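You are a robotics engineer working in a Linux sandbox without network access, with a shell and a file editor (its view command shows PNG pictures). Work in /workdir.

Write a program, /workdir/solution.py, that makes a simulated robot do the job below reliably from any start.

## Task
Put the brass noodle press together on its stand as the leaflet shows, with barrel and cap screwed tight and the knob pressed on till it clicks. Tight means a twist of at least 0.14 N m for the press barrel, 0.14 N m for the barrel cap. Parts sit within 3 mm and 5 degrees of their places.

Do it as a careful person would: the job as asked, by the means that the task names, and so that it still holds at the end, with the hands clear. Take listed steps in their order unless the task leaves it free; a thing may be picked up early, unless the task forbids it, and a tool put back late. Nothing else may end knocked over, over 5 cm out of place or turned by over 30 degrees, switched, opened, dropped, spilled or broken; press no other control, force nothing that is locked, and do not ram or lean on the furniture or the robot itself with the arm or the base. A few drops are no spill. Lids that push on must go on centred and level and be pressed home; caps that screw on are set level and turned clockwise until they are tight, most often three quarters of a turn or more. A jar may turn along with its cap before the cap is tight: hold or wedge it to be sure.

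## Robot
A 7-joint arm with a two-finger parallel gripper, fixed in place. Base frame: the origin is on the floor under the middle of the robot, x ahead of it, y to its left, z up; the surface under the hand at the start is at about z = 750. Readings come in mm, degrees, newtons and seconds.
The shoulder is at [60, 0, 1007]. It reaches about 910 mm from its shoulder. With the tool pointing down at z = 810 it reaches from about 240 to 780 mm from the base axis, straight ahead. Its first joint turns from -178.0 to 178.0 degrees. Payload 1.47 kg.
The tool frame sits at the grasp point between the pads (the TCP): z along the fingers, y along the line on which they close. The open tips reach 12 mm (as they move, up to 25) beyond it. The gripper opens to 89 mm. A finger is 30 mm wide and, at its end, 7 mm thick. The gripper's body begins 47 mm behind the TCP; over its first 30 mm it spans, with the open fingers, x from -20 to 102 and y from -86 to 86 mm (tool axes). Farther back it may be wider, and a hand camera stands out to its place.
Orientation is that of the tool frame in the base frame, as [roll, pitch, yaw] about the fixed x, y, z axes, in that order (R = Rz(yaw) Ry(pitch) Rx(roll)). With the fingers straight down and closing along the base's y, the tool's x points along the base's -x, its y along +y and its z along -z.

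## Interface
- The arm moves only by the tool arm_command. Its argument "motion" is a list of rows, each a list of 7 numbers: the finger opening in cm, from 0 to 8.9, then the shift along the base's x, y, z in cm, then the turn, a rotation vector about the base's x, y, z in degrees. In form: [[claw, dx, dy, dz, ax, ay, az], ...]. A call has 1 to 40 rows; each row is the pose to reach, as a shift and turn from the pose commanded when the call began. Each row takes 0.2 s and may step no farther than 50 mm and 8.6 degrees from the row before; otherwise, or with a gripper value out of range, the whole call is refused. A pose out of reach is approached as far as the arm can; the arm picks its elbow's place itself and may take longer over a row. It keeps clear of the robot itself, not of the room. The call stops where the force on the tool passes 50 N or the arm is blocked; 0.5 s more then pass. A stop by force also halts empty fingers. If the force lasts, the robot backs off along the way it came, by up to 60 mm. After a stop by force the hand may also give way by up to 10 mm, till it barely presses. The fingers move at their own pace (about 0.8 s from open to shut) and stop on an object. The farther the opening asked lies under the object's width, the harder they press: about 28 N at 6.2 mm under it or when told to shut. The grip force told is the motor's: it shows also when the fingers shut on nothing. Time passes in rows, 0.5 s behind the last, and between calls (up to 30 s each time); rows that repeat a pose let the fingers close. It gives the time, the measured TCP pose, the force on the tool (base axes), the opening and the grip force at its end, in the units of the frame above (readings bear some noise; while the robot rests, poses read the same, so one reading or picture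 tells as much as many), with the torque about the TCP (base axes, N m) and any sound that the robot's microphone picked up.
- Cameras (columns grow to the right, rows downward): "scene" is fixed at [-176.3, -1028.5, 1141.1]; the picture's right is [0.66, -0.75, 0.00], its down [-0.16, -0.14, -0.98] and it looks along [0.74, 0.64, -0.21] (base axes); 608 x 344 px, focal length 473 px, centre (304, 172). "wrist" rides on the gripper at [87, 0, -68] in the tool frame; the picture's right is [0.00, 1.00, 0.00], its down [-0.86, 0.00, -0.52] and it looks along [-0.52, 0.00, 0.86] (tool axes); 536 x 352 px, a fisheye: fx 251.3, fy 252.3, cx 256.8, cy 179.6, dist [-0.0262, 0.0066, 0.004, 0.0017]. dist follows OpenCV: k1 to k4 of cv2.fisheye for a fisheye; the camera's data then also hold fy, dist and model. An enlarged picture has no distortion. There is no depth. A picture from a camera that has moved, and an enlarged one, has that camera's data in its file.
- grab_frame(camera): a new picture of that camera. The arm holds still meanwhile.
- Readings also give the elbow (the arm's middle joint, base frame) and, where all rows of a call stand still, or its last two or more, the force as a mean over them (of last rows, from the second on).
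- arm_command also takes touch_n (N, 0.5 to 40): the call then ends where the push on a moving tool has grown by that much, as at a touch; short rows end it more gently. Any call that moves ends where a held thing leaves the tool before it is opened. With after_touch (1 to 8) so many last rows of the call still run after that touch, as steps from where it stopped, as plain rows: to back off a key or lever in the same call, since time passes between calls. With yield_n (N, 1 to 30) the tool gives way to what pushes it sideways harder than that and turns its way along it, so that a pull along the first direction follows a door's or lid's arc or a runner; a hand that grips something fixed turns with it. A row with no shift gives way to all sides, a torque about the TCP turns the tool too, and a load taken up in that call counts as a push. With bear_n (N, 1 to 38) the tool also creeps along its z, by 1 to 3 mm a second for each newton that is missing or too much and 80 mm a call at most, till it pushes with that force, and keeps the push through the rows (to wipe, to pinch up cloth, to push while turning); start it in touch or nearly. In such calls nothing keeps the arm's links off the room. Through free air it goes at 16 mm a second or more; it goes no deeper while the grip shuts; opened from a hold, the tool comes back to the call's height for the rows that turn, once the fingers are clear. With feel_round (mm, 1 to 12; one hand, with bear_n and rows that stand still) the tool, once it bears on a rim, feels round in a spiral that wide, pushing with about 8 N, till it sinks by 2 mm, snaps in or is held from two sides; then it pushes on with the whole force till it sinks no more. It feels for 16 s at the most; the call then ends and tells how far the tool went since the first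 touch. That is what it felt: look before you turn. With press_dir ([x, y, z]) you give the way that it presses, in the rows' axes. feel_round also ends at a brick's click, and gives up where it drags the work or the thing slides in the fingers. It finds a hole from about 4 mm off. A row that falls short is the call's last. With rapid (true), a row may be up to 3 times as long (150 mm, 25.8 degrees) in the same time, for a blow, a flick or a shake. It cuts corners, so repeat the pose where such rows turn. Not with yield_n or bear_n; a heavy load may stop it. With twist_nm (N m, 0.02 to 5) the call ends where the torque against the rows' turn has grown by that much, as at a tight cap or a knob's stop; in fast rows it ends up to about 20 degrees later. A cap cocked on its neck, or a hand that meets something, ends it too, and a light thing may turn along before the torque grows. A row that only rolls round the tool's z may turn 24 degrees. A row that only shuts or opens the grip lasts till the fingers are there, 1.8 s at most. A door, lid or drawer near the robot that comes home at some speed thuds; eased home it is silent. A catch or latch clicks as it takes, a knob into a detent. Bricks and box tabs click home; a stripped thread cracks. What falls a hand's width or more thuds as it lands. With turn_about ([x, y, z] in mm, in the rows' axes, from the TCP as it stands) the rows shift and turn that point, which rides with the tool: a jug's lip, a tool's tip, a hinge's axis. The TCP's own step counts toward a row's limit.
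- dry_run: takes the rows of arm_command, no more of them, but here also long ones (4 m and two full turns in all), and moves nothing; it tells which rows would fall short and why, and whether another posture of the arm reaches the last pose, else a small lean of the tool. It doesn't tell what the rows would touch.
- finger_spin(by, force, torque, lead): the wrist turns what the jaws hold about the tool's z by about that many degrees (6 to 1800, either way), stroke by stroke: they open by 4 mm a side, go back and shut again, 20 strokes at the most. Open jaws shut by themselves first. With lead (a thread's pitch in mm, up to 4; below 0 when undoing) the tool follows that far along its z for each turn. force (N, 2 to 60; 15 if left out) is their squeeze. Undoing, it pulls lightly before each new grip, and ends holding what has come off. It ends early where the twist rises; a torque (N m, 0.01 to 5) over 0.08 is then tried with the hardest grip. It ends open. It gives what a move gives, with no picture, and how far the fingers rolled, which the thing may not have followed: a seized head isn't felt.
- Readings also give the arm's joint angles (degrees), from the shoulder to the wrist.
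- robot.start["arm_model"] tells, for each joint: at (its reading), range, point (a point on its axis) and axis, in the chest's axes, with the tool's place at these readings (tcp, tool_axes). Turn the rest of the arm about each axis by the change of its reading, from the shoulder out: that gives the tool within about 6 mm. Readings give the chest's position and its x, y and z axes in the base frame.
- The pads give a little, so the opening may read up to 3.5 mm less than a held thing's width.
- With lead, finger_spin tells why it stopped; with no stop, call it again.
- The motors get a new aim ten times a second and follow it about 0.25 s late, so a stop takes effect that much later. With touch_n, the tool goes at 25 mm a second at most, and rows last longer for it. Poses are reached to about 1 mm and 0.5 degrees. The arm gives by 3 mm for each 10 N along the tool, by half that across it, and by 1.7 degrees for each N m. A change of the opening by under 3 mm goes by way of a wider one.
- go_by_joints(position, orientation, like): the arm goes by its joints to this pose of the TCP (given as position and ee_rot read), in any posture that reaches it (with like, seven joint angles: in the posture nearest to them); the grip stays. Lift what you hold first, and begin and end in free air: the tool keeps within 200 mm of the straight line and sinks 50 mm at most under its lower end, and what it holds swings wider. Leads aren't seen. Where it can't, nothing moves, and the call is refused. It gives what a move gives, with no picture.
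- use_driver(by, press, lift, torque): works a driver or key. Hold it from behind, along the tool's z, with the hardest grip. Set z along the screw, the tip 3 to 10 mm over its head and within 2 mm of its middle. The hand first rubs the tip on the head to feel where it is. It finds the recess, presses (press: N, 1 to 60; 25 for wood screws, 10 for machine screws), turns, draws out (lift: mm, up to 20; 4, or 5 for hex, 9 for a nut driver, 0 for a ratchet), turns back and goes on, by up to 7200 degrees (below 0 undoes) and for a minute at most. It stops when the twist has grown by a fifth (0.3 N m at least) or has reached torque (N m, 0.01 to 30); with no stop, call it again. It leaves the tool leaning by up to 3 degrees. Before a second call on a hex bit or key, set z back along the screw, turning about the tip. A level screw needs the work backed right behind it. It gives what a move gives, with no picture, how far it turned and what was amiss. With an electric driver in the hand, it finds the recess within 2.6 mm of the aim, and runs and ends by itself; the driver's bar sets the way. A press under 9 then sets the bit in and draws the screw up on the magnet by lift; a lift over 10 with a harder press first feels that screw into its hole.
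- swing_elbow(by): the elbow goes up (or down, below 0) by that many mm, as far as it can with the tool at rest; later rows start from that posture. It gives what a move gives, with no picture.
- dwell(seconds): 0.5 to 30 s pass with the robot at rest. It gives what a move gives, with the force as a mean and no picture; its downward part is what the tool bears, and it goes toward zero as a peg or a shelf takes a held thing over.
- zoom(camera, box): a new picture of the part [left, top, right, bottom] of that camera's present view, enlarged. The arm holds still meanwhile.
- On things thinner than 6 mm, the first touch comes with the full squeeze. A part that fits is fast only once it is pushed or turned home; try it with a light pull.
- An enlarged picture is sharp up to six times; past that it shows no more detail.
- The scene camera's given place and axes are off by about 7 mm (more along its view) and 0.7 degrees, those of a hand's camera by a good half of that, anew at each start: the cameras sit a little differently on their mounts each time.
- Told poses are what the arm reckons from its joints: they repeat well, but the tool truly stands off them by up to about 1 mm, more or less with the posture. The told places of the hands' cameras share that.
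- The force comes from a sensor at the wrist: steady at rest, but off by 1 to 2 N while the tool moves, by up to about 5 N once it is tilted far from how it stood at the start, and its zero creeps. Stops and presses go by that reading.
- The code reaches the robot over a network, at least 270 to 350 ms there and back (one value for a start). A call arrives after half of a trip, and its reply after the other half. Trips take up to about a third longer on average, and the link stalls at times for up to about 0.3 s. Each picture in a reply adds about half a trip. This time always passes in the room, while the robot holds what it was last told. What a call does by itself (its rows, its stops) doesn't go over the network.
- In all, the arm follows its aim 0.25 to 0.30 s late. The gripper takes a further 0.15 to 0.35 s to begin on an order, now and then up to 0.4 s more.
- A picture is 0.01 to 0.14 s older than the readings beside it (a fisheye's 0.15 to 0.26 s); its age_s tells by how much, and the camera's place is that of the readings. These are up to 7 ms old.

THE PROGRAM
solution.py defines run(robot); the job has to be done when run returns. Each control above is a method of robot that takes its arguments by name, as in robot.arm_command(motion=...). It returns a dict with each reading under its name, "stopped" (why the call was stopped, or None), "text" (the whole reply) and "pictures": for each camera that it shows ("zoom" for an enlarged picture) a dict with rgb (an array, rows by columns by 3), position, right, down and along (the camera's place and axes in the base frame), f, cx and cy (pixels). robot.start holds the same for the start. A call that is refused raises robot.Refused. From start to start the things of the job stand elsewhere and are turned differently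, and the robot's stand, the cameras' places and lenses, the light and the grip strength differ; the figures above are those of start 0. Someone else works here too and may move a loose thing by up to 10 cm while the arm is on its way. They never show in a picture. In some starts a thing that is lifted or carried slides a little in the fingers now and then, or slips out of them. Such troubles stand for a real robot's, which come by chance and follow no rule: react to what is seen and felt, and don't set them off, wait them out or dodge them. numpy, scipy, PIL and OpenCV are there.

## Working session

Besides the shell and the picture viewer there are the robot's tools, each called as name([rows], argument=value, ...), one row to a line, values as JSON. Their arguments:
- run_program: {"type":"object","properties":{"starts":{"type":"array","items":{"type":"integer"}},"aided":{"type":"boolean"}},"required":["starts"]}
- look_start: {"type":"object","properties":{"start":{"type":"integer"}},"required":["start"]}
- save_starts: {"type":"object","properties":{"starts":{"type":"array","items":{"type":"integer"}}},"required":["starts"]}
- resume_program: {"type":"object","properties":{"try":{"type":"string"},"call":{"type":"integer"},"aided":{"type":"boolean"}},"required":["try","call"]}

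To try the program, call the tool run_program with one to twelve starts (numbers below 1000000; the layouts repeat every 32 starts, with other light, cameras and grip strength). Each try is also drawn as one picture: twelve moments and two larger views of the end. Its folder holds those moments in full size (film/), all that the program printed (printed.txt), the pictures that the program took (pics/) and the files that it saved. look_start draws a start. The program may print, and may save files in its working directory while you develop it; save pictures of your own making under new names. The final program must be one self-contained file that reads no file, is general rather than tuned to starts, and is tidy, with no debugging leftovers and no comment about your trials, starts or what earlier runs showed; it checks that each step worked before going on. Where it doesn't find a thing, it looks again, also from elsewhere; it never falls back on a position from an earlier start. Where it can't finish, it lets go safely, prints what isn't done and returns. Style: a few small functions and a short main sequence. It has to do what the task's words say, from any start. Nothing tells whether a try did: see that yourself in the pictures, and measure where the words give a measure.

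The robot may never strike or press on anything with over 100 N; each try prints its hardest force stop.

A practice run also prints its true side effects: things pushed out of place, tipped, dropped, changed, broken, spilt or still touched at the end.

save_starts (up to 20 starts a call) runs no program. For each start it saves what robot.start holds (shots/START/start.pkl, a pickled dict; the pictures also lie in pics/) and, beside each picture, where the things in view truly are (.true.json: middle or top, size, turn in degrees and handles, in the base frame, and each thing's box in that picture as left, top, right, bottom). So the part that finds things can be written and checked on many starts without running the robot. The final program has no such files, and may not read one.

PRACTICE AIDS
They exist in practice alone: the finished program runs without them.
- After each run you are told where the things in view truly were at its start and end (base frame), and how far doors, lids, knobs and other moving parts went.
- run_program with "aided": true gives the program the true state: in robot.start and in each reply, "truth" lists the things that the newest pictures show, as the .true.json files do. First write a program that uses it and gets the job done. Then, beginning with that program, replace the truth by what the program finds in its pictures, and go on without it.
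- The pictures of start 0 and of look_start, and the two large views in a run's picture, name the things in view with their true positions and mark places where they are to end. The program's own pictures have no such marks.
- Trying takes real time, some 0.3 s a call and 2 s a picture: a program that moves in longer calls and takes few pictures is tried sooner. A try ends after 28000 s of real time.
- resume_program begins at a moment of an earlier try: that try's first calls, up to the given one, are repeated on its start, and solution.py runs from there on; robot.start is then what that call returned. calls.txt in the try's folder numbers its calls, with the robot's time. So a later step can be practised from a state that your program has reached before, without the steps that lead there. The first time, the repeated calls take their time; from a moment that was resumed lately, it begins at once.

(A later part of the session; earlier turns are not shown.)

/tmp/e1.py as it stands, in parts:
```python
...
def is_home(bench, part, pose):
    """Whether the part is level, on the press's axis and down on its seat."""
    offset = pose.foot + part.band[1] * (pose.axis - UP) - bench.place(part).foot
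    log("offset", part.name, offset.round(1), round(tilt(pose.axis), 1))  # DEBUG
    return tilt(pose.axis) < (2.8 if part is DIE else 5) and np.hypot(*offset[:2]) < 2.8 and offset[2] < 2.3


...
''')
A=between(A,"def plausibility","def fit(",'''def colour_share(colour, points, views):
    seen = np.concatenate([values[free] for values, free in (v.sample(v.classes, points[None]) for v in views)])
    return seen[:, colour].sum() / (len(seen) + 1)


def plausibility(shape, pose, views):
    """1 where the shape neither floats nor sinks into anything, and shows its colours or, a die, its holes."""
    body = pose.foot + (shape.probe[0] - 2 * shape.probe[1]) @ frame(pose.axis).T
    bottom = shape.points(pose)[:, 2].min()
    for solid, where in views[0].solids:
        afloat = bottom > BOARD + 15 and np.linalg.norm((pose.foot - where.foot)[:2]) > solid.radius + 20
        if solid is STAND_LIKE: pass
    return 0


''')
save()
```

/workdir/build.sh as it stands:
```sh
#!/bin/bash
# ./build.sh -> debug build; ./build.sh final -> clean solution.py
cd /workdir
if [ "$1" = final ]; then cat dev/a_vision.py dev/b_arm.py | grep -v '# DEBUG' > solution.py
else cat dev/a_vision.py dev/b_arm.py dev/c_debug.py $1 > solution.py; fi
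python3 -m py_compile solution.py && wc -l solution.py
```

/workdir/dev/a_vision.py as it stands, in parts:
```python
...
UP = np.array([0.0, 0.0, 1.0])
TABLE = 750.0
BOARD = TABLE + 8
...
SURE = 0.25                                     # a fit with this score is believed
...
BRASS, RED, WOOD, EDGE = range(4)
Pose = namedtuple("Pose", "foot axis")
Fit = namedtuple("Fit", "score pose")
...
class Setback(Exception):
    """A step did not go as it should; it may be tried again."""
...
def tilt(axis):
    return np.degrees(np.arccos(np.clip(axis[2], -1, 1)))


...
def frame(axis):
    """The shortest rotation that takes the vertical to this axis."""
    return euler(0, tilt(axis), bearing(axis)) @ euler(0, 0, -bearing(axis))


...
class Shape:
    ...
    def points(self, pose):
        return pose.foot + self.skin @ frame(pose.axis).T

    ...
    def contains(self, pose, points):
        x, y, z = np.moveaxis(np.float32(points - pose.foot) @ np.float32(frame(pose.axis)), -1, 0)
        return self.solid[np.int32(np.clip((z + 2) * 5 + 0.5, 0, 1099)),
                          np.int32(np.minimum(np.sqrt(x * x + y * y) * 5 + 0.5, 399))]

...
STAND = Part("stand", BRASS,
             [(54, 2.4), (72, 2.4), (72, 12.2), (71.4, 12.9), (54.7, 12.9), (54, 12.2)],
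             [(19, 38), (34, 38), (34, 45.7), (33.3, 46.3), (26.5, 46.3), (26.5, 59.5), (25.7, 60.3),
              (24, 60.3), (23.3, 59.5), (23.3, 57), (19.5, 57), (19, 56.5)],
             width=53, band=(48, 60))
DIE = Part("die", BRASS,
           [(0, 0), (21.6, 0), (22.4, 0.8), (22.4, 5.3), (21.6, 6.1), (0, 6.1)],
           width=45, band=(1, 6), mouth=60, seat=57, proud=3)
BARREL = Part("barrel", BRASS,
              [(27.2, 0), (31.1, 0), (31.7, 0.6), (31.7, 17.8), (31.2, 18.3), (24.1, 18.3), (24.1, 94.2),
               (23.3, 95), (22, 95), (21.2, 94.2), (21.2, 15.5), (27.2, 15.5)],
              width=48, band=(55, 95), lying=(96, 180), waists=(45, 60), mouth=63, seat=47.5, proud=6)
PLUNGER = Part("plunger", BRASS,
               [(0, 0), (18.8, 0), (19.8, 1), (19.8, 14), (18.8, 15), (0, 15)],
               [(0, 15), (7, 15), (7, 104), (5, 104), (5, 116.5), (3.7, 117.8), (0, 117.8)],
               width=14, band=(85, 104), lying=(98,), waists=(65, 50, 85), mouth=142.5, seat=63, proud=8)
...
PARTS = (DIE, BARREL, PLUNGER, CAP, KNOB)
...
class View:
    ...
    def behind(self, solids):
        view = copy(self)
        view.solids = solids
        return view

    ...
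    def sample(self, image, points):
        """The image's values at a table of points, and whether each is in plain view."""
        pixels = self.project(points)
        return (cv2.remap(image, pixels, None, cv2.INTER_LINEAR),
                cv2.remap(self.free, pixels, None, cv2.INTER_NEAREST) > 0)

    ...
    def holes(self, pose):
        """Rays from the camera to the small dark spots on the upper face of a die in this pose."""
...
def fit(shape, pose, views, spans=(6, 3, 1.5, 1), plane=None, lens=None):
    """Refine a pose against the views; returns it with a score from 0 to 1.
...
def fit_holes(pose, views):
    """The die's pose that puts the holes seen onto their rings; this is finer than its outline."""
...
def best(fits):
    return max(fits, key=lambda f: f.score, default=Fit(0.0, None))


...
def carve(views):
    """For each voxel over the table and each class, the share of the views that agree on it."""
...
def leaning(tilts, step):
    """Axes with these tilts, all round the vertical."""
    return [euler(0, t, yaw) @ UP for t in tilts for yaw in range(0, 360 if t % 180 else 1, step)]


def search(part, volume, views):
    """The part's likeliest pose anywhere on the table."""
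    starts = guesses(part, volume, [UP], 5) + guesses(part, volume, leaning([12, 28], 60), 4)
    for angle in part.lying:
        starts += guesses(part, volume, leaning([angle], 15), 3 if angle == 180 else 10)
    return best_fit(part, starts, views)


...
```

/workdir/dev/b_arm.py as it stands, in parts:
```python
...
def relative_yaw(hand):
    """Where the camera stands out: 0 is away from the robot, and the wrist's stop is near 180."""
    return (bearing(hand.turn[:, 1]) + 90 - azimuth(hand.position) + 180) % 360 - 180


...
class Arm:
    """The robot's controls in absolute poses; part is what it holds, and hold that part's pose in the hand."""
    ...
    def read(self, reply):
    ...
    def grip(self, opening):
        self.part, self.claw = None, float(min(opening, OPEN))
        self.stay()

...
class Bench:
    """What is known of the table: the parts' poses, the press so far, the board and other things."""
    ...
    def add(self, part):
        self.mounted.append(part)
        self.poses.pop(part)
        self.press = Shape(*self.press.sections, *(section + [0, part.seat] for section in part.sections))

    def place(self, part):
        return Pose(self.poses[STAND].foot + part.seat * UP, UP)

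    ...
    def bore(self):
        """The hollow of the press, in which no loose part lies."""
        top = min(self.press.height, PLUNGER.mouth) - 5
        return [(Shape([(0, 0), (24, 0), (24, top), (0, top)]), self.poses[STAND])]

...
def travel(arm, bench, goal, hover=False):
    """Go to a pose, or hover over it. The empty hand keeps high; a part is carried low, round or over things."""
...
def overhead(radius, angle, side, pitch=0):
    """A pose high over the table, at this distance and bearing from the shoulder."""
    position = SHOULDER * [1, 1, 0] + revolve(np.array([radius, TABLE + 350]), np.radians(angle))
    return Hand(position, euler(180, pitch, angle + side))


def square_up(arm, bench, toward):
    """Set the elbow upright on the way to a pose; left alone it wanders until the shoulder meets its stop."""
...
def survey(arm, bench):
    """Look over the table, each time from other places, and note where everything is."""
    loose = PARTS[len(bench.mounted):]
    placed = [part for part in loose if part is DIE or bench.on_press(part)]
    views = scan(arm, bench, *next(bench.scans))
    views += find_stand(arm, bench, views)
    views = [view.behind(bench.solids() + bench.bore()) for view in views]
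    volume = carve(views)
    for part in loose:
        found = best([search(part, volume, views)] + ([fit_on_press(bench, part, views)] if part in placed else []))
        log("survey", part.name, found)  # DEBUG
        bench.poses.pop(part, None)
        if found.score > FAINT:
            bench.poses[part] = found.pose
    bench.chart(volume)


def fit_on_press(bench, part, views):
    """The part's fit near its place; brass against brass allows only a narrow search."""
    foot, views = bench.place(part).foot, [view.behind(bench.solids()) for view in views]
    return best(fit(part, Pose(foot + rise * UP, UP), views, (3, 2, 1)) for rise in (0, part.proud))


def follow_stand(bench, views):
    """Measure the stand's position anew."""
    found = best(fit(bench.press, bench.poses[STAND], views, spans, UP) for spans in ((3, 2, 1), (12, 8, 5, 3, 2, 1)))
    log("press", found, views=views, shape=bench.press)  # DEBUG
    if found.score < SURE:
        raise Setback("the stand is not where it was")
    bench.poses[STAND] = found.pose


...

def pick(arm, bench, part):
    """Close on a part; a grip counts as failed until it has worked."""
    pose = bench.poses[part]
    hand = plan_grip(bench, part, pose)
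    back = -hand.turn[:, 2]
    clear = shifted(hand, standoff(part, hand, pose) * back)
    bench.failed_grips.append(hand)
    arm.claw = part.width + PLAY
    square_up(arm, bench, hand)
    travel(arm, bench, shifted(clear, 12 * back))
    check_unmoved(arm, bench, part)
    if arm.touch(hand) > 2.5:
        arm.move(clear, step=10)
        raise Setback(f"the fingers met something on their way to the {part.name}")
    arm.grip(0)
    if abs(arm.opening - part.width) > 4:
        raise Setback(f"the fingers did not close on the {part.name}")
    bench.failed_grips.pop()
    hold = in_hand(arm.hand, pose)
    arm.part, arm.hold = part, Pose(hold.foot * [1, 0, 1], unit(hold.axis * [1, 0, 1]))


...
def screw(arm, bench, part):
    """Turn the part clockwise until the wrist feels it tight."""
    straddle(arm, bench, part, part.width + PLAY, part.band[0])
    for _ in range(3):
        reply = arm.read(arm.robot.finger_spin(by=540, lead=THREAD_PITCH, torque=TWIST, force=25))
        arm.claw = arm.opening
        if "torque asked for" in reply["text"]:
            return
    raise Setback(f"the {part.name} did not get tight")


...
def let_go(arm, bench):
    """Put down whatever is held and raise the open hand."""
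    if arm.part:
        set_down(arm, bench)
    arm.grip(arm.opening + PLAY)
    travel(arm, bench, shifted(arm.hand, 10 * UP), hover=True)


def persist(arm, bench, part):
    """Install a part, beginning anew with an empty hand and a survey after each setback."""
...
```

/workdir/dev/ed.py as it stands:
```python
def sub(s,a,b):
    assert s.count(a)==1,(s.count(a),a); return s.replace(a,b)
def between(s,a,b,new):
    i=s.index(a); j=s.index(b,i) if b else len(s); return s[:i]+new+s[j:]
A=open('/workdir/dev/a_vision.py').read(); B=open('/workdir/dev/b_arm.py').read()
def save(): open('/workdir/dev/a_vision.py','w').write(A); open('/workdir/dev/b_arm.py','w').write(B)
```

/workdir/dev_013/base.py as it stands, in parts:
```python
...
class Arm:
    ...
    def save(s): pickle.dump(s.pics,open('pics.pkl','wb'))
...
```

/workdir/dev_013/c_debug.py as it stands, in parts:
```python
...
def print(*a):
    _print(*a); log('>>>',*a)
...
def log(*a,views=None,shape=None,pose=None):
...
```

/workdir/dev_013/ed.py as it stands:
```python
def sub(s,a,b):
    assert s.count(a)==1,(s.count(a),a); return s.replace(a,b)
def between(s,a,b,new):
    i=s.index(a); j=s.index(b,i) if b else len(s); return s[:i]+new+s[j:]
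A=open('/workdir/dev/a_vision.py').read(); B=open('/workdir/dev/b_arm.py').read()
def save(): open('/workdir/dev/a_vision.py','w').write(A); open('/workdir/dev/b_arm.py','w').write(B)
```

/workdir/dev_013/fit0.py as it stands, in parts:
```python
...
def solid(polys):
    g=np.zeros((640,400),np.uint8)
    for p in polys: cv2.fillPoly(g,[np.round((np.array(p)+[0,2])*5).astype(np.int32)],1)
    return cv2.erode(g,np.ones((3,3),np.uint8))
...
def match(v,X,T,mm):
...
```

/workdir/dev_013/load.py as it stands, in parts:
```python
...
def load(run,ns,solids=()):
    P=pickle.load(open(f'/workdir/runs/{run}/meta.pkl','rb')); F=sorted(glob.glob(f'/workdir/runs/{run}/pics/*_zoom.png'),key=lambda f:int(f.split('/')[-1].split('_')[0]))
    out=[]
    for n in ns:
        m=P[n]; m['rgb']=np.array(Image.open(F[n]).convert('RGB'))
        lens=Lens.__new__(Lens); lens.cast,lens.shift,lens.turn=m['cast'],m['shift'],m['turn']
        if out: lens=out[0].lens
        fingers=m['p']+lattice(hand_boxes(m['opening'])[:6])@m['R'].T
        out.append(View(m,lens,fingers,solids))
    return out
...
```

```bash
cd /workdir && python3 - <<'EOF'
s=open('/tmp/e1.py').read()
i=s.index('A=between(A,"def plausibility"')
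s=s[:i]+r'''
A=between(A,"def plausibility","def fit(",""" + '"""' + """)
'''[:0]
s+='''
A=between(A,"def plausibility","def fit(",\'\'\'def colour_share(colour, points, views):
    """How much of a colour the views show at these points."""
    seen = np.concatenate([values[free] for values, free in (v.sample(v.classes, points[None]) for v in views)])
    return seen[:, colour].sum() / (len(seen) + 1)


def plausibility(shape, pose, views):
    """1 where the shape neither sinks into anything nor floats, and shows its colours or, a die, its holes."""
    body = pose.foot + (shape.probe[0] - 2 * shape.probe[1]) @ frame(pose.axis).T
    bottom = shape.points(pose)[:, 2].min()
    solids = [(solid, where) for solid, where in views[0].solids if solid is not shape]
    if bottom < TABLE - 4 or any(solid.contains(where, body).mean() > 0.12 for solid, where in solids):
        return 0.0
    if bottom > BOARD + 15 and any(np.hypot(*(pose.foot - where.foot)[:2]) > 90 for _, where in solids):
        return 0.0
    if shape is DIE:
        return np.clip(max(len(view.holes(pose)) for view in views) / 12 - 0.6, 0, 1)
    if shape is PLUNGER and colour_share(BRASS, pose.foot + np.outer(STEEL_ROD, pose.axis), views) > 0.5:
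        return 0.0
    return min(2 * colour_share(shape.colour, body, views), 1.0)


\'\'\')
A=sub(A,"HOLE_RINGS = (0, 5.5, 11, 16)                   # the radii on which the die's holes lie\\n",
"HOLE_RINGS = (0, 5.5, 11, 16)                   # the radii on which the die's holes lie\\n"
"STEEL_ROD = range(65, 90)                       # heights on the plunger at which it must not look like brass\\n")
A=sub(A,"lying=(90, 180), mouth=181, seat=130.5","lying=(45, 90, 180), mouth=181, seat=130.5")
B=sub(B,"(60, 90, -60, -90, 130, -130)","(-60, -90, 60, 90, -130, 130)")
B=sub(B,"abs(relative_yaw(hand) - 60) / 50","abs(relative_yaw(hand) + 60) / 50")
B=sub(B,\'\'\'        for side in (125, 0, -125) if relative_yaw(arm.hand) > 0 else (-125, 0, 125):
            travel(arm, bench, overhead(radius, angle, side) if side else overhead(radius + 70, angle, 0, -12))
\'\'\',\'\'\'        side = 125 if relative_yaw(arm.hand) > 0 else -125
        hands = overhead(radius, angle, side), overhead(radius + 70, angle, 0, -12), overhead(radius, angle, -side)
        square_up(arm, bench, hands[0])
        for hand in hands:
            travel(arm, bench, hand)
\'\'\')
save()
'''
open('/tmp/e1.py','w').write(s)
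EOF
python3 /tmp/e1.py && ./build.sh && grep -n "survey plunger\|survey cap\|locate plunger\|survey barrel" runs/016_start3[2-8]/log.txt | cut -c1-140 | head -70; cat dev/t4.py
```

```text
1205 solution.py
runs/016_start32/log.txt:3:69 survey barrel 0.46 [ 452.4 -122.5  760.8] tilt 0.4 to 82
runs/016_start32/log.txt:4:69 survey plunger 0.49 [620.2 100.2 750.3] tilt 0.1 to 158
runs/016_start32/log.txt:5:69 survey cap 0.48 [ 416.1 -303.9  752.5] tilt 6.4 to -110
runs/016_start32/log.txt:15:205 survey barrel 0.44 [ 452.4 -122.6  760.7] tilt 0.3 to 88
runs/016_start32/log.txt:16:205 survey plunger 0.47 [620.  100.4 750.5] tilt 0.1 to 136
runs/016_start32/log.txt:17:205 survey cap 0.48 [ 415.4 -303.7  752.7] tilt 6.6 to -69
runs/016_start32/log.txt:37:404 survey barrel 0.41 [ 472.5 -288.2  781.9] tilt 92.4 to 149
runs/016_start32/log.txt:38:404 survey plunger 0.48 [620.  100.  750.7] tilt 0.1 to 115
runs/016_start32/log.txt:39:404 survey cap 0.40 [ 413.7 -305.3  752.2] tilt 4.3 to -115
runs/016_start32/log.txt:68:700 locate plunger 0.37 [620.  100.2 751.1] tilt 0.4 to 81 #80
runs/016_start32/log.txt:75:792 survey plunger 0.50 [595.1 -89.1 761. ] tilt 0.4 to 35
runs/016_start32/log.txt:76:792 survey cap 0.47 [ 412.9 -305.3  752.4] tilt 6.1 to -108
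runs/016_start32/log.txt:78:822 locate plunger 0.51 [595.4 -88.9 758.3] tilt 0.2 to 60 #98
runs/016_start32/log.txt:87:871 locate plunger 0.50 [ 573.  -380.   812.6] tilt 0.1 to -56 #104
runs/016_start32/log.txt:96:975 survey cap 0.51 [ 435.2 -319.5  750.6] tilt 1.0 to -158
runs/016_start33/log.txt:3:69 survey barrel 0.33 [ 572.8 -166.9  755. ] tilt 1.5 to -3
runs/016_start33/log.txt:4:69 survey plunger 0.31 [555.3 156.3 770.4] tilt 94.7 to 89
runs/016_start33/log.txt:5:69 survey cap 0.42 [465.4 -59.8 761. ] tilt 7.0 to 12
runs/016_start33/log.txt:15:206 survey barrel 0.35 [ 572.8 -167.   760.8] tilt 0.2 to -119
runs/016_start33/log.txt:16:206 survey plunger 0.36 [554.1 156.3 769.3] tilt 96.2 to 91
runs/016_start33/log.txt:17:206 survey cap 0.45 [465.7 -60.4 760.5] tilt 6.9 to 27
runs/016_start33/log.txt:37:412 survey barrel 0.36 [ 536.8 -380.2  794.5] tilt 103.6 to 178
runs/016_start33/log.txt:38:412 survey plunger 0.34 [552.3 156.2 770. ] tilt 95.6 to 92
runs/016_start33/log.txt:39:412 survey cap 0.43 [465.2 -60.2 760. ] tilt 6.0 to 20
runs/016_start33/log.txt:62:684 locate plunger 0.29 [553.3 155.7 771.7] tilt 98.6 to 90 #78
runs/016_start33/log.txt:67:735 locate plunger 0.34 [515.9  79.2 758.7] tilt 0.1 to 118 #82
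runs/016_start33/log.txt:74:824 survey plunger 0.47 [510.6  -8.6 761.2] tilt 0.3 to 111
runs/016_start33/log.txt:75:824 survey cap 0.43 [465.7 -60.2 760.6] tilt 5.4 to 36
runs/016_start33/log.txt:77:856 locate plunger 0.42 [510.9  -8.4 759.2] tilt 0.3 to 147 #100
runs/016_start33/log.txt:86:909 locate plunger 0.35 [ 573.8 -392.7  812.5] tilt 0.2 to 126 #106
runs/016_start33/log.txt:95:1021 survey cap 0.41 [ 495.5 -257.7  750.6] tilt 3.3 to 93
runs/016_start37/log.txt:3:81 survey barrel 0.53 [539.4 166.1 758.3] tilt 0.1 to -60
runs/016_start37/log.txt:4:81 survey plunger 0.50 [ 563.6 -189.2  750.7] tilt 0.3 to 150
runs/016_start37/log.txt:5:81 survey cap 0.55 [527.3  63.8 758.5] tilt 1.9 to -151
runs/016_start37/log.txt:16:221 survey barrel 0.53 [539.4 166.2 757.9] tilt 0.3 to -94
runs/016_start37/log.txt:17:221 survey plunger 0.49 [ 563.7 -189.1  750.9] tilt 0.3 to 157
runs/016_start37/log.txt:18:221 survey cap 0.58 [526.9  63.8 757.8] tilt 0.4 to 133
runs/016_start37/log.txt:23:334 survey barrel 0.54 [539.3 166.  758.6] tilt 0.2 to -75
runs/016_start37/log.txt:24:334 survey plunger 0.50 [ 563.4 -189.2  751.1] tilt 0.1 to 156
runs/016_start37/log.txt:25:334 survey cap 0.58 [527.3  63.6 758.5] tilt 0.9 to -158
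runs/016_start37/log.txt:30:438 survey barrel 0.53 [538.6 165.9 758.2] tilt 0.5 to 0
runs/016_start37/log.txt:31:438 survey plunger 0.50 [ 563.4 -188.9  750.7] tilt 0.2 to -165
runs/016_start37/log.txt:32:438 survey cap 0.55 [527.   63.6 758.6] tilt 1.8 to -166
runs/016_start37/log.txt:37:538 survey barrel 0.52 [538.7 165.9 757.9] tilt 0.3 to -6
runs/016_start37/log.txt:38:538 survey plunger 0.49 [ 563.5 -189.2  751.1] tilt 0.2 to 163
runs/016_start37/log.txt:39:538 survey cap 0.59 [526.8  63.8 757.7] tilt 0.5 to 153
runs/016_start37/log.txt:44:650 survey barrel 0.52 [539.2 165.9 758.3] tilt 0.4 to -75
runs/016_start37/log.txt:45:650 survey plunger 0.50 [ 563.7 -189.1  751.1] tilt 0.1 to 146
runs/016_start37/log.txt:46:650 survey cap 0.57 [526.9  63.6 758.8] tilt 1.3 to -33
runs/016_start37/log.txt:51:757 survey barrel 0.54 [539.5 165.8 758.5] tilt 0.2 to 23
runs/016_start37/log.txt:52:757 survey plunger 0.50 [ 563.5 -189.1  750.8] tilt 0.2 to 155
runs/016_start37/log.txt:53:757 survey cap 0.56 [527.5  63.6 759. ] tilt 3.4 to 169
runs/016_start37/log.txt:58:860 survey barrel 0.52 [539.4 166.2 757.9] tilt 0.1 to -123
runs/016_start37/log.txt:59:860 survey plunger 0.48 [ 563.6 -189.3  750.7] tilt 0.2 to 145
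runs/016_start37/log.txt:60:860 survey cap 0.58 [527.3  64.2 758. ] tilt 0.9 to -142
runs/016_start37/log.txt:65:974 survey barrel 0.55 [539.3 166.3 758.2] tilt 0.3 to -60
runs/016_start37/log.txt:66:974 survey plunger 0.50 [ 563.4 -189.1  750.9] tilt 0.1 to -92
runs/016_start37/log.txt:67:974 survey cap 0.59 [527.2  63.7 758.2] tilt 0.3 to -83
runs/016_start37/log.txt:72:1078 survey barrel 0.53 [539.3 165.8 758.9] tilt 0.2 to 1
runs/016_start37/log.txt:73:1078 survey plunger 0.49 [ 563.7 -189.2  751. ] tilt 0.4 to 164
runs/016_start37/log.txt:74:1078 survey cap 0.55 [527.5  63.7 758.7] tilt 1.7 to -152
runs/016_start38/log.txt:3:70 survey barrel 0.48 [ 595.5 -305.8  750.4] tilt 0.4 to 83
runs/016_start38/log.txt:4:70 survey plunger 0.48 [539.5  66.2 758.7] tilt 0.3 to 173
runs/016_start38/log.txt:5:70 survey cap 0.53 [496.1 -81.5 758.3] tilt 1.8 to 18
runs/016_start38/log.txt:15:202 survey barrel 0.46 [ 595.7 -305.6  750.4] tilt 0.5 to 171
runs/016_start38/log.txt:16:202 survey plunger 0.53 [539.2  66.2 758. ] tilt 0.1 to 165
runs/016_start38/log.txt:17:202 survey cap 0.56 [496.  -81.5 758.9] tilt 1.9 to 22
runs/016_start38/log.txt:37:404 survey barrel 0.17 [ 509.9 -404.9  754.9] tilt 7.0 to -131
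runs/016_start38/log.txt:38:404 survey plunger 0.49 [539.4  66.4 758.1] tilt 0.1 to -158
runs/016_start38/log.txt:39:404 survey cap 0.50 [496.3 -81.1 758.2] tilt 1.9 to -8
exec(open('/workdir/dev/load.py').read())
import re,time
for run in sys.argv[1:]:
    L=open(f'/workdir/runs/{run}/log.txt').read().split('\n')
    V=load(run,[14]+list(range(14)))[1:]
    b=Bench(); t=time.time(); vol=carve(V); b.poses[STAND]=Pose(np.array(re.search(r'\[(.*?)\]',L[0]).group(1).split(),float),UP)
    V=[v.behind(b.solids()+b.bore()) for v in V]
    for part in sorted(PARTS,key=lambda p:-p.radius):
        f=search(part,vol,V); old=[l for l in L[:7] if ' '+part.name in l][0]; o=np.array(re.search(r'\[(.*?)\]',old).group(1).split(),float)
        print(run,part.name,show(f),'   <<< '+old if np.linalg.norm(o-f.pose.foot)>5 else '')
    print(round(time.time()-t))
```

```bash
cd /workdir && cat > dev/t5.py <<'EOF'
exec(open('/workdir/dev/load.py').read())
import re,time
for run in sys.argv[1:]:
    L=open(f'/workdir/runs/{run}/log.txt').read().split('\n'); P=pickle.load(open(f'/workdir/runs/{run}/meta.pkl','rb'))
    done=set()
    for i,l in enumerate(L):
        w=l.split()
        if len(w)>1 and w[1]=='stand' and 'survey' in L[i+1]:
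            T=float(w[0]); name=L[i+1].split()[2]
            if name in done or name=='die': continue
            done.add(name)
            last=max(n for n,m in enumerate(P) if m['t']<=T+.6)
            ns=list(range(last-4,last+1)); n=last-5
            while n>=0 and P[n]['p'][2]>1080 and 'tag' not in P[n] and len(ns)<17: ns.append(n); n-=1
            if last+1>=len(P): continue
            V=load(run,[last+1]+ns)[1:]
            k=[p.name for p in PARTS].index(name)
            out=[]
            for j in (k-1,k):
                b=Bench(); b.poses[STAND]=Pose(np.array(re.search(r'\[(.*?)\]',l).group(1).split(),float),UP)
                for p in PARTS[:j]: b.poses[p]=None; b.add(p)
                t=time.time(); f=fit_on_press(b,PARTS[j],V)
                out.append(f'{PARTS[j].name} {f.score:.2f} {(f.pose.foot-b.place(PARTS[j]).foot).round(1)} {tilt(f.pose.axis):.0f}'+(f' rod {colour_share(BRASS,f.pose.foot+np.outer(STEEL_ROD,f.pose.axis),V):.2f}' if PARTS[j] is PLUNGER else '')+f' {time.time()-t:.0f}s')
            print(run,len(ns),'PRESENT',out[0],'| NEXT',out[1],'|',L[i+1][:50],flush=True)
EOF
(python3 dev/t5.py 016_start32 016_start33 016_start38 > /tmp/o1.txt 2>&1 & python3 dev/t5.py $(ls runs | grep 016_start | grep -v "32\|33\|38\|37\|png") > /tmp/o2.txt 2>&1; wait); cat /tmp/o1.txt /tmp/o2.txt
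```

```text
016_start32 17 PRESENT die 0.52 [-0.   0.4  0.3] 3 1s | NEXT barrel 0.15 [ 0.3  1.  -2.6] 1 3s | 404 survey barrel 0.41 [ 472.5 -288.2  781.9] tilt
016_start32 14 PRESENT barrel 0.49 [-0.1 -0.  -0.2] 0 2s | NEXT plunger 0.00 [ 0.1 -0.1  0.9] 0 rod 0.72 1s | 792 survey plunger 0.50 [595.1 -89.1 761. ] tilt 0
016_start32 14 PRESENT plunger 0.48 [ 0.6 -0.1 -0.3] 0 rod 0.01 1s | NEXT cap 0.15 [-0.1  0.3  6.9] 2 1s | 975 survey cap 0.51 [ 435.2 -319.5  750.6] tilt 1.
016_start32 17 PRESENT cap 0.48 [ 0.1 -0.  -0.2] 1 2s | NEXT knob 0.00 [-1.3 -0.3 -1.3] 3 1s | 1270 survey knob 0.08 [ 854.6 -239.   797.5] tilt 
016_start33 17 PRESENT die 0.44 [ 0.6 -0.3 -0. ] 2 1s | NEXT barrel 0.13 [ 0.3 -0.7  6.9] 1 2s | 412 survey barrel 0.36 [ 536.8 -380.2  794.5] tilt
016_start33 14 PRESENT barrel 0.40 [-0.1  0.1  0. ] 0 2s | NEXT plunger 0.25 [0.3 0.3 9.6] 7 rod 0.41 1s | 824 survey plunger 0.47 [510.6  -8.6 761.2] tilt 0
016_start33 14 PRESENT plunger 0.37 [ 0.4 -0.6 -0.4] 0 rod 0.02 1s | NEXT cap 0.14 [ 1.5 -1.5  6.4] 3 1s | 1021 survey cap 0.41 [ 495.5 -257.7  750.6] tilt 3
016_start33 17 PRESENT cap 0.39 [-0.1  0.1 -0.4] 1 2s | NEXT knob 0.00 [ 2.9 -1.7  2.9] 5 1s | 1325 survey knob 0.32 [ 509.4 -112.3  757.6] tilt 
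016_start38 17 PRESENT die 0.00 [ 0.  -0.2  0.2] 3 1s | NEXT barrel 0.50 [-0.2  0.1  5.8] 0 3s | 404 survey barrel 0.17 [ 509.9 -404.9  754.9] tilt
016_start39 17 PRESENT die 0.57 [ 0.4 -0.5 -0.3] 2 1s | NEXT barrel 0.22 [-0.5 -0.6  7.3] 1 3s | 404 survey barrel 0.51 [ 448.7 -493.1  782.9] tilt
016_start39 14 PRESENT barrel 0.59 [ 0.1  0.1 -0. ] 0 2s | NEXT plunger 0.00 [ 0.2 -0.2 -1.6] 0 rod 0.75 1s | 770 survey plunger 0.54 [ 508.1 -250.3  751.2] til
016_start39 14 PRESENT plunger 0.57 [ 0.2 -0.2 -0.7] 0 rod 0.00 1s | NEXT cap 0.19 [ 0.2 -0.7  0.1] 2 1s | 957 survey cap 0.64 [523.6 -79.2 759.4] tilt 2.7 t
016_start39 17 PRESENT cap 0.62 [-0.1 -0.  -0.2] 0 2s | NEXT knob 0.00 [ 0.2 -0.2 -1.6] 1 1s | 1266 survey knob 0.44 [ 459.1 -208.9  759.1] tilt 
016_start41 17 PRESENT die 0.47 [ 0.7  0.  -0.2] 0 1s | NEXT barrel 0.16 [0.7 0.3 5. ] 1 2s | 447 survey barrel 0.37 [ 572.3 -372.2  797.7] tilt
016_start41 14 PRESENT barrel 0.40 [-0.  -0.   0.2] 0 2s | NEXT plunger 0.00 [-0.9  0.2 -2.2] 0 rod 0.96 1s | 816 survey plunger 0.43 [ 564.4 -130.   760.4] til
016_start41 14 PRESENT plunger 0.42 [ 1.   0.6 -0.6] 0 rod 0.00 1s | NEXT cap 0.17 [-0.2  1.5  1.3] 3 1s | 1008 survey cap 0.17 [ 776.6 -369.2  809.9] tilt 1
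016_start43 17 PRESENT die 0.54 [ 0.3 -0.   0.4] 3 1s | NEXT barrel 0.20 [-1.3  0.6 -1.1] 1 2s | 452 survey barrel 0.46 [ 508.5 -178.   763. ] tilt
016_start43 14 PRESENT barrel 0.47 [ 0.2 -0.1 -0.1] 0 2s | NEXT plunger 0.32 [-0.1 -0.8  9.5] 5 rod 0.45 1s | 1484 survey plunger 0.23 [423.4 -37.9 752.1] tilt 
016_start47 14 PRESENT die 0.56 [ 0.4  0.2 -0.6] 1 1s | NEXT barrel 0.20 [-0.4 -0.1  6.5] 1 2s | 535 survey barrel 0.49 [ 522.8 -184.5  759.3] tilt
016_start47 14 PRESENT barrel 0.51 [0.  0.1 0.2] 0 2s | NEXT plunger 0.00 [0.1 0.2 0.5] 0 rod 0.86 1s | 831 survey plunger 0.39 [508.  -13.3 778.6] tilt 9
016_start47 14 PRESENT plunger 0.51 [-0.2  0.2 -0.4] 0 rod 0.00 2s | NEXT cap 0.19 [ 1.3 -1.1  0.6] 6 2s | 1183 survey cap 0.49 [ 653.6 -398.7  772.6] tilt 1
016_start47 14 PRESENT cap 0.51 [-0.1  0.  -0.3] 1 2s | NEXT knob 0.00 [-0.2  0.3 -1.1] 1 1s | 1856 survey knob 0.33 [ 821.9 -192.6  788. ] tilt 
```

```bash
cd /workdir && cat > /tmp/e2.py <<'EOF'
exec(open('/workdir/dev/ed.py').read())
A=sub(A,'''    if shape is PLUNGER and colour_share(BRASS, pose.foot + np.outer(STEEL_ROD, pose.axis), views) > 0.5:
        return 0.0
''','')
A=sub(A,"STEEL_ROD = range(65, 90)                       # heights on the plunger at which it must not look like brass\n",
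"STEEL_ROD = range(65, 90)                       # heights on the plunger that show at the barrel's mouth\n")
B=sub(B,'''    loose = Pose(home.foot + part.proud * UP, UP)
''','''    if part is PLUNGER and colour_share(BRASS, home.foot + np.outer(STEEL_ROD, UP), views) > 0.35:
        return Fit(0.0, home)
    loose = Pose(home.foot + part.proud * UP, UP)
''')
B=sub(B,'''        found = search(part, volume, views)
        if part is loose[0]:
            found = best([found, fit_on_press(bench, part, views)])
''','''        found = search(part, volume, views)
        if part is loose[0] and placed.score > SURE:
            found = best([found, placed])
''')
B=sub(B,'''    volume = carve(views)
    for part in loose:''','''    volume, placed = carve(views), fit_on_press(bench, loose[0], views)
    for part in loose:''')
B=sub(B,'''    arm.grip(0)
    if abs(arm.opening - part.width) > 4:
        raise Setback(f"the fingers did not close on the {part.name}")
    bench.failed_grips.pop()''','''    close_on(arm, part)
    bench.failed_grips.pop()''')
B=sub(B,'''def pick(arm''','''def close_on(arm, part):
    arm.grip(0)
    if abs(arm.opening - part.width) > 4:
        raise Setback(f"the fingers did not close on the {part.name}")


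def pick(arm''')
B=sub(B,'''part.band[0])
    for _ in range(3):
        reply''','''part.band[0])
    for _ in range(3):
        close_on(arm, part)
        reply''')
B=sub(B,'''    arm.grip(0)
    start = arm.hand''','''    close_on(arm, part)
    start = arm.hand''')
save()
EOF
python3 /tmp/e2.py && ./build.sh && cat > dev/t6.py <<'EOF'
exec(open('/workdir/dev/load.py').read())
import re,time
for run in sys.argv[1:]:
    L=open(f'/workdir/runs/{run}/log.txt').read().split('\n')
    for i,l in enumerate(L):
        w=l.split()
        if len(w)>1 and w[1]=='press' and 'locate' in L[i+1]:
            name=L[i+1].split()[2]; n=int(w[-1][1:]); V=load(run,[n,n+1,n+2])
            k=[p.name for p in PARTS].index(name); out=[]
            for j in (k,k+1)[:1+(k<4)]:
                b=Bench(); b.poses[STAND]=Pose(np.array(re.search(r'\[(.*?)\]',l).group(1).split(),float),UP)
                for p in PARTS[:j]: b.poses[p]=None; b.add(p)
                f=fit_on_press(b,PARTS[j],V)
                pose=fit_holes(f.pose,V) if j==0 and f.score>.2 else f.pose
                out.append(f'{PARTS[j].name} {f.score:.2f} {(pose.foot-b.place(PARTS[j]).foot).round(1)} {tilt(pose.axis):.1f} {"E" if has_entered(b,PARTS[j],pose) else ""}{"H" if is_home(b,PARTS[j],pose) else ""}')
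            print(run,w[0],' | NEXT '.join(out),'| old',L[i+1].split()[3],L[i+2].split(name)[-1],flush=True)
EOF
(python3 dev/t6.py 016_start43 013_start34 013_start35 013_start36 > /tmp/o1.txt 2>&1 & python3 dev/t6.py 013_start40 013_start42 013_start44 013_start45 013_start46 > /tmp/o2.txt 2>&1; wait); cat /tmp/o1.txt /tmp/o2.txt
```

```text
1210 solution.py
016_start43 284 die 0.53 [ 0.4 -0.1 -0.3] 0.5 EH | NEXT barrel 0.15 [ 0.8 -0.8  3.6] 1.8 E | old 0.53  [ 0.4 -0.1 -0.3] 0.5
016_start43 666 barrel 0.54 [-0.9  2.6  9.2] 7.8 E | NEXT plunger 0.00 [0. 0. 0.] 0.0 EH | old 0.26  [-0.5  0.9 -1.3] 1.4
016_start43 786 barrel 0.54 [-1.   2.5  9.7] 7.8 E | NEXT plunger 0.00 [0. 0. 0.] 0.0 EH | old 0.26  [-0.5  0.3 -1.6] 1.4
016_start43 912 barrel 0.56 [-0.9  2.5  9.2] 8.0 E | NEXT plunger 0.00 [0. 0. 0.] 0.0 EH | old 0.26  [-0.7  0.8 -1.3] 1.5
016_start43 1023 barrel 0.55 [-1.   2.4  9.2] 8.0 E | NEXT plunger 0.00 [0. 0. 0.] 0.0 EH | old 0.27  [-0.6  0.7 -1.2] 1.5
016_start43 1132 barrel 0.58 [-0.9  1.4  9.5] 6.9 E | NEXT plunger 0.27 [-0.2 -0.9  7.9] 0.7 E | old 0.28  [-0.9  0.8 -0.5] 1.1
016_start43 1267 barrel 0.52 [-0.  0.  6.] 0.2 E | NEXT plunger 0.36 [-0.1 -0.2  0.2] 0.1 EH | old 0.52  [-0.   0.3  6. ] 0.2
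016_start43 1378 barrel 0.50 [-0.4 -0.1 -0.4] 0.1 EH | NEXT plunger 0.33 [0.2 1.  1.7] 0.5 EH | old 0.51  [-0.2 -0.  -0.3] 0.1
013_start34 252 die 0.52 [ 0.4  0.4 -0.6] 0.8 EH | NEXT barrel 0.21 [2.1 0.2 5.2] 7.0 E | old 0.54  [ 0.3  0.4 -0.6] 0.8
013_start34 359 barrel 0.55 [ 0.3 -0.2  5.6] 0.2 E | NEXT plunger 0.00 [0. 0. 0.] 0.0 EH | old 0.55  [0.2 0.1 5.5] 0.2
013_start34 467 barrel 0.62 [ 0.3 -0.1 -0.5] 0.2 EH | NEXT plunger 0.00 [0. 0. 0.] 0.0 EH | old 0.62  [ 0.1  0.1 -0.5] 0.2
013_start34 530 plunger 0.45 [ 0.6  0.6 -0.7] 0.2 EH | NEXT cap 0.11 [0.1 0.3 0.9] 0.7 EH | old 0.45  [ 0.3  0.4 -0.6] 0.2
013_start34 591 cap 0.56 [0.1 0.2 5.3] 0.4 E | NEXT knob 0.00 [ 0.1  0.2 -1.4] 0.8 EH | old 0.56  [0.2 0.2 5.2] 0.4
013_start34 697 cap 0.55 [ 0.1  0.1 -0.7] 0.3 EH | NEXT knob 0.00 [-1.4 -0.1  0.4] 0.2 EH | old 0.55  [ 0.2  0.2 -0.7] 0.4
013_start34 764 knob 0.45 [ 1.1 -0.3 -1.6] 1.9 EH | old 0.46  [ 0.3  0.2 -1.6] 2.0
013_start34 807 knob 0.42 [ 0.8 -0.  -1.7] 0.1 EH | old 0.42  [ 0.8 -0.1 -1.6] 0.2
013_start35 266 die 0.55 [ 0.1  0.6 -0.2] 0.1 EH | NEXT barrel 0.24 [ 1.7 -0.8  5.6] 7.1 E | old 0.55  [ 0.1  0.6 -0.2] 0.1
013_start35 323 barrel 0.56 [ 0.  -0.2  4.8] 0.1 E | NEXT plunger 0.33 [ 1.6 -1.5  0.2] 1.9 EH | old 0.56  [ 0.  -0.1  4.8] 0.1
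013_start35 432 barrel 0.56 [-0.  -0.2 -0.8] 0.2 EH | NEXT plunger 0.00 [0. 0. 0.] 0.0 EH | old 0.56  [-0.3 -0.3 -0.8] 0.2
013_start35 499 plunger 0.49 [ 0.5 -0.4 -1.1] 0.4 EH | NEXT cap 0.12 [-0.4 -0.3  0.5] 1.2 EH | old 0.49  [-0.1 -0.5 -1.1] 0.3
013_start35 557 cap 0.54 [ 0.1 -0.4  4.6] 1.0 E | NEXT knob 0.00 [-2.  -0.   1.1] 2.5 EH | old 0.54  [ 0.1 -0.   4.5] 1.1
013_start35 663 cap 0.53 [ 0.2 -0.1 -1. ] 0.3 EH | NEXT knob 0.00 [0.7 3.1 3.3] 5.9 E | old 0.52  [-0.1 -0.2 -0.5] 0.4
013_start35 728 knob 0.47 [ 0.4 -0.8 -2.2] 0.2 EH | old 0.48  [ 0.4 -0.7 -2.2] 0.3
013_start35 771 knob 0.49 [ 0.4 -1.3 -2.1] 0.7 EH | old 0.49  [ 0.2 -1.  -2.2] 0.6
013_start36 143 die 0.50 [ 0.4  0.3 -0. ] 0.1 EH | NEXT barrel 0.12 [-0.3  0.4 -1.8] 0.4 EH | old 0.50  [0.4 0.3 0. ] 0.1
013_start36 210 barrel 0.49 [-0.1  0.   5.7] 0.0 E | NEXT plunger 0.00 [0. 0. 0.] 0.0 EH | old 0.49  [-0.1  0.   5.7] 0.0
013_start36 318 barrel 0.54 [ 0.1  0.  -0.3] 0.1 EH | NEXT plunger 0.00 [0. 0. 0.] 0.0 EH | old 0.55  [-0.1  0.  -0.3] 0.1
013_start36 500 plunger 0.45 [ 0.2 -0.2 -0.1] 0.1 EH | NEXT cap 0.13 [ 0.1 -0.5 -1.4] 0.8 EH | old 0.45  [ 0.  -0.3 -0.1] 0.1
013_start36 692 cap 0.51 [-0.1 -0.1  5.5] 1.4 E | NEXT knob 0.00 [0.3 0.7 3.6] 1.8 E | old 0.50  [ 0.2 -0.   5.5] 1.5
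013_start36 798 cap 0.52 [-0.2 -0.1  0.2] 1.4 EH | NEXT knob 0.00 [ 0.7 -0.5  0.7] 0.8 EH | old 0.52  [0.2 0.  0.2] 1.4
013_start36 970 knob 0.40 [ 0.7  0.3 -2.3] 1.8 EH | old 0.40  [ 0.7 -0.5 -2.3] 1.7
013_start36 1014 knob 0.42 [ 0.9 -0.5 -1.8] 1.1 EH | old 0.42  [ 0.4 -0.4 -1.8] 1.1
013_start40 148 die 0.58 [ 0.5  0.6 -0.5] 0.4 EH | NEXT barrel 0.20 [0.4 0.5 5.4] 1.0 E | old 0.59  [ 0.4  0.7 -0.5] 0.4
013_start40 210 barrel 0.56 [ 0.1 -0.1  5.7] 0.1 E | NEXT plunger 0.00 [0. 0. 0.] 0.0 EH | old 0.56  [ 0.3 -0.1  5.7] 0.1
013_start40 319 barrel 0.61 [-0.  -0.4 -0.4] 0.2 EH | NEXT plunger 0.32 [-0.8  1.   0.9] 0.9 EH | old 0.61  [ 0.  -0.1 -0.4] 0.2
013_start40 389 plunger 0.53 [-0.  -0.3 -0.8] 0.1 EH | NEXT cap 0.17 [ 0.3 -0.5 -0.6] 1.9 EH | old 0.53  [ 0.1 -0.3 -0.7] 0.0
013_start40 451 cap 0.59 [ 0.1 -0.4  5.9] 1.2 E | NEXT knob 0.00 [-0.1 -1.4  1.4] 3.3 EH | old 0.59  [ 0.1 -0.   5.9] 1.1
013_start40 557 cap 0.59 [ 0.1 -0.4 -0.4] 1.5 EH | NEXT knob 0.00 [-0.1  0.2  0.3] 1.0 EH | old 0.60  [-0.2  0.  -0.4] 1.6
013_start40 736 knob 0.47 [ 0.3  0.1 -1.3] 1.4 EH | old 0.47  [ 0.7 -0.4 -1.3] 1.4
013_start40 779 knob 0.47 [-0.2  0.4 -1.7] 1.9 EH | old 0.47  [ 0.3 -0.3 -1.7] 2.0
013_start42 145 die 0.52 [-0.4  0.5 -0.6] 0.2 EH | NEXT barrel 0.12 [ 0.2 -0.1 -2.7] 0.8 EH | old 0.52  [-0.4  0.5 -0.6] 0.2
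013_start42 201 barrel 0.47 [0.1 0.  5.3] 0.2 E | NEXT plunger 0.21 [ 1.2 -1.6  0.4] 1.4 EH | old 0.47  [-0.  -0.2  5.3] 0.2
013_start42 310 barrel 0.57 [ 0.2  0.  -0.5] 0.1 EH | NEXT plunger 0.00 [0. 0. 0.] 0.0 EH | old 0.57  [ 0.2 -0.  -0.5] 0.0
013_start42 462 plunger 0.46 [ 0.2  0.9 -0.5] 0.1 EH | NEXT cap 0.09 [-0.3  0.3 -0.2] 1.7 EH | old 0.47  [ 0.5  0.9 -0.5] 0.2
013_start42 524 cap 0.52 [ 0.3 -0.1  5.3] 1.1 E | NEXT knob 0.00 [-1.2 -0.1  3.5] 2.2 E | old 0.52  [0.3 0.2 5.4] 1.2
013_start42 628 cap 0.54 [ 0.2 -0.2 -0.1] 1.3 EH | NEXT knob 0.00 [-0.3  2.8  0.5] 4.0 EH | old 0.54  [ 0.3  0.1 -0.2] 1.4
013_start42 889 knob 0.41 [-0.3  0.3 -2.5] 1.9 EH | old 0.41  [ 0.6  0.7 -2.5] 1.9
013_start42 932 knob 0.43 [ 0.7 -0.3 -1.5] 0.2 EH | old 0.42  [ 0.7 -0.3 -1.6] 0.3
013_start44 143 die 0.59 [-0.3 -0.1 -0.5] 0.1 EH | NEXT barrel 0.15 [ 0.8 -0.4 -2.7] 1.2 EH | old 0.58  [-0.3 -0.1 -0.5] 0.2
013_start44 227 barrel 0.63 [ 0.1 -0.   5.8] 0.0 E | NEXT plunger 0.00 [0. 0. 0.] 0.0 EH | old 0.63  [0.1 0.  5.8] 0.0
013_start44 336 barrel 0.65 [ 0.1 -0.1 -0.4] 0.0 EH | NEXT plunger 0.00 [0. 0. 0.] 0.0 EH | old 0.65  [ 0.2 -0.  -0.4] 0.0
013_start44 402 plunger 0.58 [-0.4 -0.2 -0.7] 0.1 EH | NEXT cap 0.15 [-0.4 -0.1 -1.1] 0.8 EH | old 0.58  [-0.6 -0.1 -0.7] 0.1
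013_start44 464 cap 0.62 [ 0.2 -0.   5.5] 0.4 E | NEXT knob 0.00 [0.4 0.1 3.5] 1.0 E | old 0.62  [ 0.1 -0.   5.5] 0.5
013_start44 571 cap 0.62 [ 0.1 -0.2 -0.1] 1.1 EH | NEXT knob 0.00 [-1.6  0.2  0.5] 3.2 EH | old 0.62  [ 0.1  0.1 -0.1] 1.1
013_start44 691 knob 0.51 [-0.  -0.2 -1.4] 0.8 EH | old 0.51  [-0.4 -0.1 -1.4] 1.0
013_start44 736 knob 0.49 [ 0.7 -0.5 -1.5] 1.2 EH | old 0.50  [ 0.3 -0.8 -1.5] 1.2
013_start45 147 die 0.61 [-0.5  0.3 -0.4] 0.3 EH | NEXT barrel 0.12 [-0.4  0.4 -1.6] 0.5 EH | old 0.62  [-0.5  0.3 -0.4] 0.3
013_start45 207 barrel 0.60 [ 0.  -0.1  5.9] 0.2 E | NEXT plunger 0.20 [0.6 0.1 0.2] 0.3 EH | old 0.60  [ 0.3 -0.2  5.9] 0.2
013_start45 316 barrel 0.56 [ 0.  -0.2 -0.3] 0.2 EH | NEXT plunger 0.19 [-0.1  0.9  3.3] 0.4 E | old 0.56  [ 0.3 -0.1 -0.3] 0.2
013_start45 429 plunger 0.54 [-0.5  0.4 -0.6] 0.1 EH | NEXT cap 0.09 [ 0.6  0.1 -1.8] 1.8 EH | old 0.54  [-0.4  0.3 -0.6] 0.0
013_start45 487 cap 0.60 [ 0.4 -0.3  5.7] 0.7 E | NEXT knob 0.00 [0.5 0.1 0.4] 4.3 EH | old 0.60  [ 0.3 -0.1  5.7] 0.8
013_start45 591 cap 0.62 [ 0.4 -0.2  0.1] 0.9 EH | NEXT knob 0.00 [0.5 0.8 2.4] 1.1 E | old 0.61  [ 0.3 -0.1  0.1] 0.8
013_start45 754 knob 0.44 [-0.2  0.3 -1.6] 1.8 EH | old 0.44  [ 0.3 -0.5 -1.6] 2.5
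013_start45 796 knob 0.44 [ 0.4 -0.4 -1.5] 0.1 EH | old 0.44  [ 0.5 -0.4 -1.5] 0.1
013_start46 138 die 0.60 [ 0.1  0.3 -0.7] 0.3 EH | NEXT barrel 0.15 [ 1.  -1.2 -1.7] 1.7 EH | old 0.60  [ 0.1  0.3 -0.7] 0.3
013_start46 194 barrel 0.57 [ 0.1 -0.1  5.5] 0.2 E | NEXT plunger 0.00 [0. 0. 0.] 0.0 EH | old 0.56  [0.2 0.2 5.4] 0.2
013_start46 302 barrel 0.61 [-0.1 -0.1 -0.3] 0.1 EH | NEXT plunger 0.00 [0. 0. 0.] 0.0 EH | old 0.61  [-0.2  0.1 -0.4] 0.1
013_start46 364 plunger 0.50 [ 0.2 -0.4 -1.4] 0.3 EH | NEXT cap 0.11 [-0.7 -0.2 -1.1] 1.5 EH | old 0.51  [-0.2 -0.3 -1.3] 0.2
013_start46 427 cap 0.59 [0.1 0.1 5.7] 0.7 E | NEXT knob 0.00 [-1.3  0.9  1.1] 4.1 EH | old 0.59  [0.  0.3 5.7] 0.6
013_start46 530 cap 0.63 [ 0.1  0.2 -0.3] 0.5 EH | NEXT knob 0.00 [-1.8 -0.4  1.3] 2.5 EH | old 0.62  [-0.   0.2 -0.3] 0.4
013_start46 590 knob 0.42 [-0.   0.9 -1.2] 1.9 EH | old 0.42  [-0.2  0.  -1.3] 1.8
013_start46 633 knob 0.42 [ 0.5  0.9 -1.4] 1.1 EH | old 0.42  [ 0.5  0.4 -1.5] 1.2
```

```bash
cd /workdir && cat > /tmp/t7.py <<'EOF'
exec(open('/workdir/dev/load.py').read())
import re,os
Z=range(35,95,10)
R={}
for run in sorted(r for r in os.listdir('/workdir/runs') if re.match(r'01[236]_start\d+$',r)):
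    L=open(f'/workdir/runs/{run}/log.txt').read().split('\n'); P=pickle.load(open(f'/workdir/runs/{run}/meta.pkl','rb')); done=set()
    for i,l in enumerate(L):
        w=l.split()
        if len(w)<2: continue
        V=None
        if w[1]=='press' and 'locate' in L[i+1]:
            name=L[i+1].split()[2]; n=int(w[-1][1:])
            if name in('barrel','plunger'): V=load(run,[n,n+1,n+2]); key='close '+('absent' if name=='barrel' else 'present')
        if w[1]=='stand' and 'survey' in L[i+1]:
            T=float(w[0]); name=L[i+1].split()[2]
            if name in done or name not in('plunger','cap'): continue
            done.add(name)
            last=max(n for n,m in enumerate(P) if m['t']<=T+.6)
            if last+1>=len(P): continue
            ns=list(range(last-4,last+1)); n=last-5
            while n>=0 and P[n]['p'][2]>1080 and 'tag' not in P[n] and len(ns)<17: ns.append(n); n-=1
            V=load(run,[last+1]+ns)[1:]; key='survey '+('absent' if name=='plunger' else 'present')
        if V:
            foot=np.array(re.search(r'\[(.*?)\]',l).group(1).split(),float)+63*UP
            R.setdefault(key,[]).append([colour_share(BRASS,foot+np.outer(range(z,z+10),UP),V) for z in Z])
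print(list(Z))
for k,v in R.items(): print(k,len(v),'\n min',np.min(v,0),'\n med',np.median(v,0),'\n max',np.max(v,0))
EOF
python3 /tmp/t7.py
```

```text
[35, 45, 55, 65, 75, 85]
close absent 49 
 min [0.73 0.56 0.15 0.04 0.   0.  ] 
 med [0.97 0.97 0.92 0.75 0.54 0.32] 
 max [0.97 0.97 0.97 0.97 0.97 0.97]
close present 21 
 min [0.12 0.   0.   0.   0.   0.  ] 
 med [0.71 0.34 0.02 0.   0.   0.  ] 
 max [0.9  0.72 0.26 0.04 0.   0.  ]
survey absent 9 
 min [0.9  0.91 0.74 0.48 0.34 0.3 ] 
 med [0.98 0.96 0.89 0.77 0.69 0.76] 
 max [0.99 0.99 0.95 0.98 0.96 0.96]
survey present 6 
 min [0.73 0.49 0.07 0.   0.   0.  ] 
 med [0.86 0.55 0.14 0.01 0.   0.  ] 
 max [0.88 0.63 0.22 0.05 0.   0.  ]
```

```bash
cd /workdir && cat > /tmp/e3.py <<'EOF'
exec(open('/workdir/dev/ed.py').read())
A=sub(A,"STEEL_ROD = range(65, 90)                       # heights on the plunger that show at the barrel's mouth\n",
"STEEL_ROD = range(55, 75)                       # heights on the plunger that show in the barrel's mouth\n")
B=between(B,"def fit_on_press","def follow_stand",'''def fit_on_press(bench, part, views):
    """The part's fit near its place, level or cocked. Only its rod tells the plunger from the empty bore."""
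    foot, views = bench.place(part).foot, [view.behind(bench.solids()) for view in views]
    level = best(fit(part, Pose(foot + rise * UP, UP), views, (3, 2, 1)) for rise in (0, part.proud))
    cocked = best(fit(part, Pose(foot + (part.proud + 2) * UP, axis), views, (6, 4, 3, 2, 1))
                  for axis in leaning([6], 60))
    score, pose = cocked if cocked.score > level.score + 0.05 else level
    empty = part is PLUNGER and colour_share(BRASS, pose.foot + np.outer(STEEL_ROD, pose.axis), views) > 0.35
    return Fit(0.0 if empty else score, pose)


''')
save()
EOF
python3 /tmp/e3.py && ./build.sh && grep -n "" runs/016_start43/calls.txt | sed -n '225,250p' | cut -c1-150; cat > dev/x_cocked.py <<'EOF'

_Bench = Bench
def _run(robot):
    arm, bench = Arm(robot), Bench()
    bench.poses[DIE] = None; bench.add(DIE)
    log('result', persist(arm, bench, BARREL))
    let_go(arm, bench)
EOF
./build.sh dev/x_cocked.py
```

```text
1210 solution.py
225:225 615.1 s zoom
226:226 618.5 s arm_command
227:227 619.0 s zoom
228:228 622.5 s arm_command
229:229 622.9 s zoom
230:230 626.3 s arm_command
231:231 626.7 s zoom
232:232 630.1 s arm_command
233:233 630.4 s zoom
234:234 657.3 s arm_command
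235:235 657.6 s zoom
236:236 661.9 s arm_command
237:237 662.1 s zoom
238:238 666.4 s arm_command
239:239 666.8 s zoom
240:240 672.4 s arm_command
241:241 674.6 s arm_command
242:242 676.1 s arm_command
243:243 677.7 s arm_command
244:244 679.0 s arm_command
245:245 683.8 s arm_command
246:246 686.0 s arm_command
247:247 686.3 s zoom
248:248 691.2 s arm_command
249:249 691.6 s zoom
250:250 696.4 s arm_command
1217 solution.py
```

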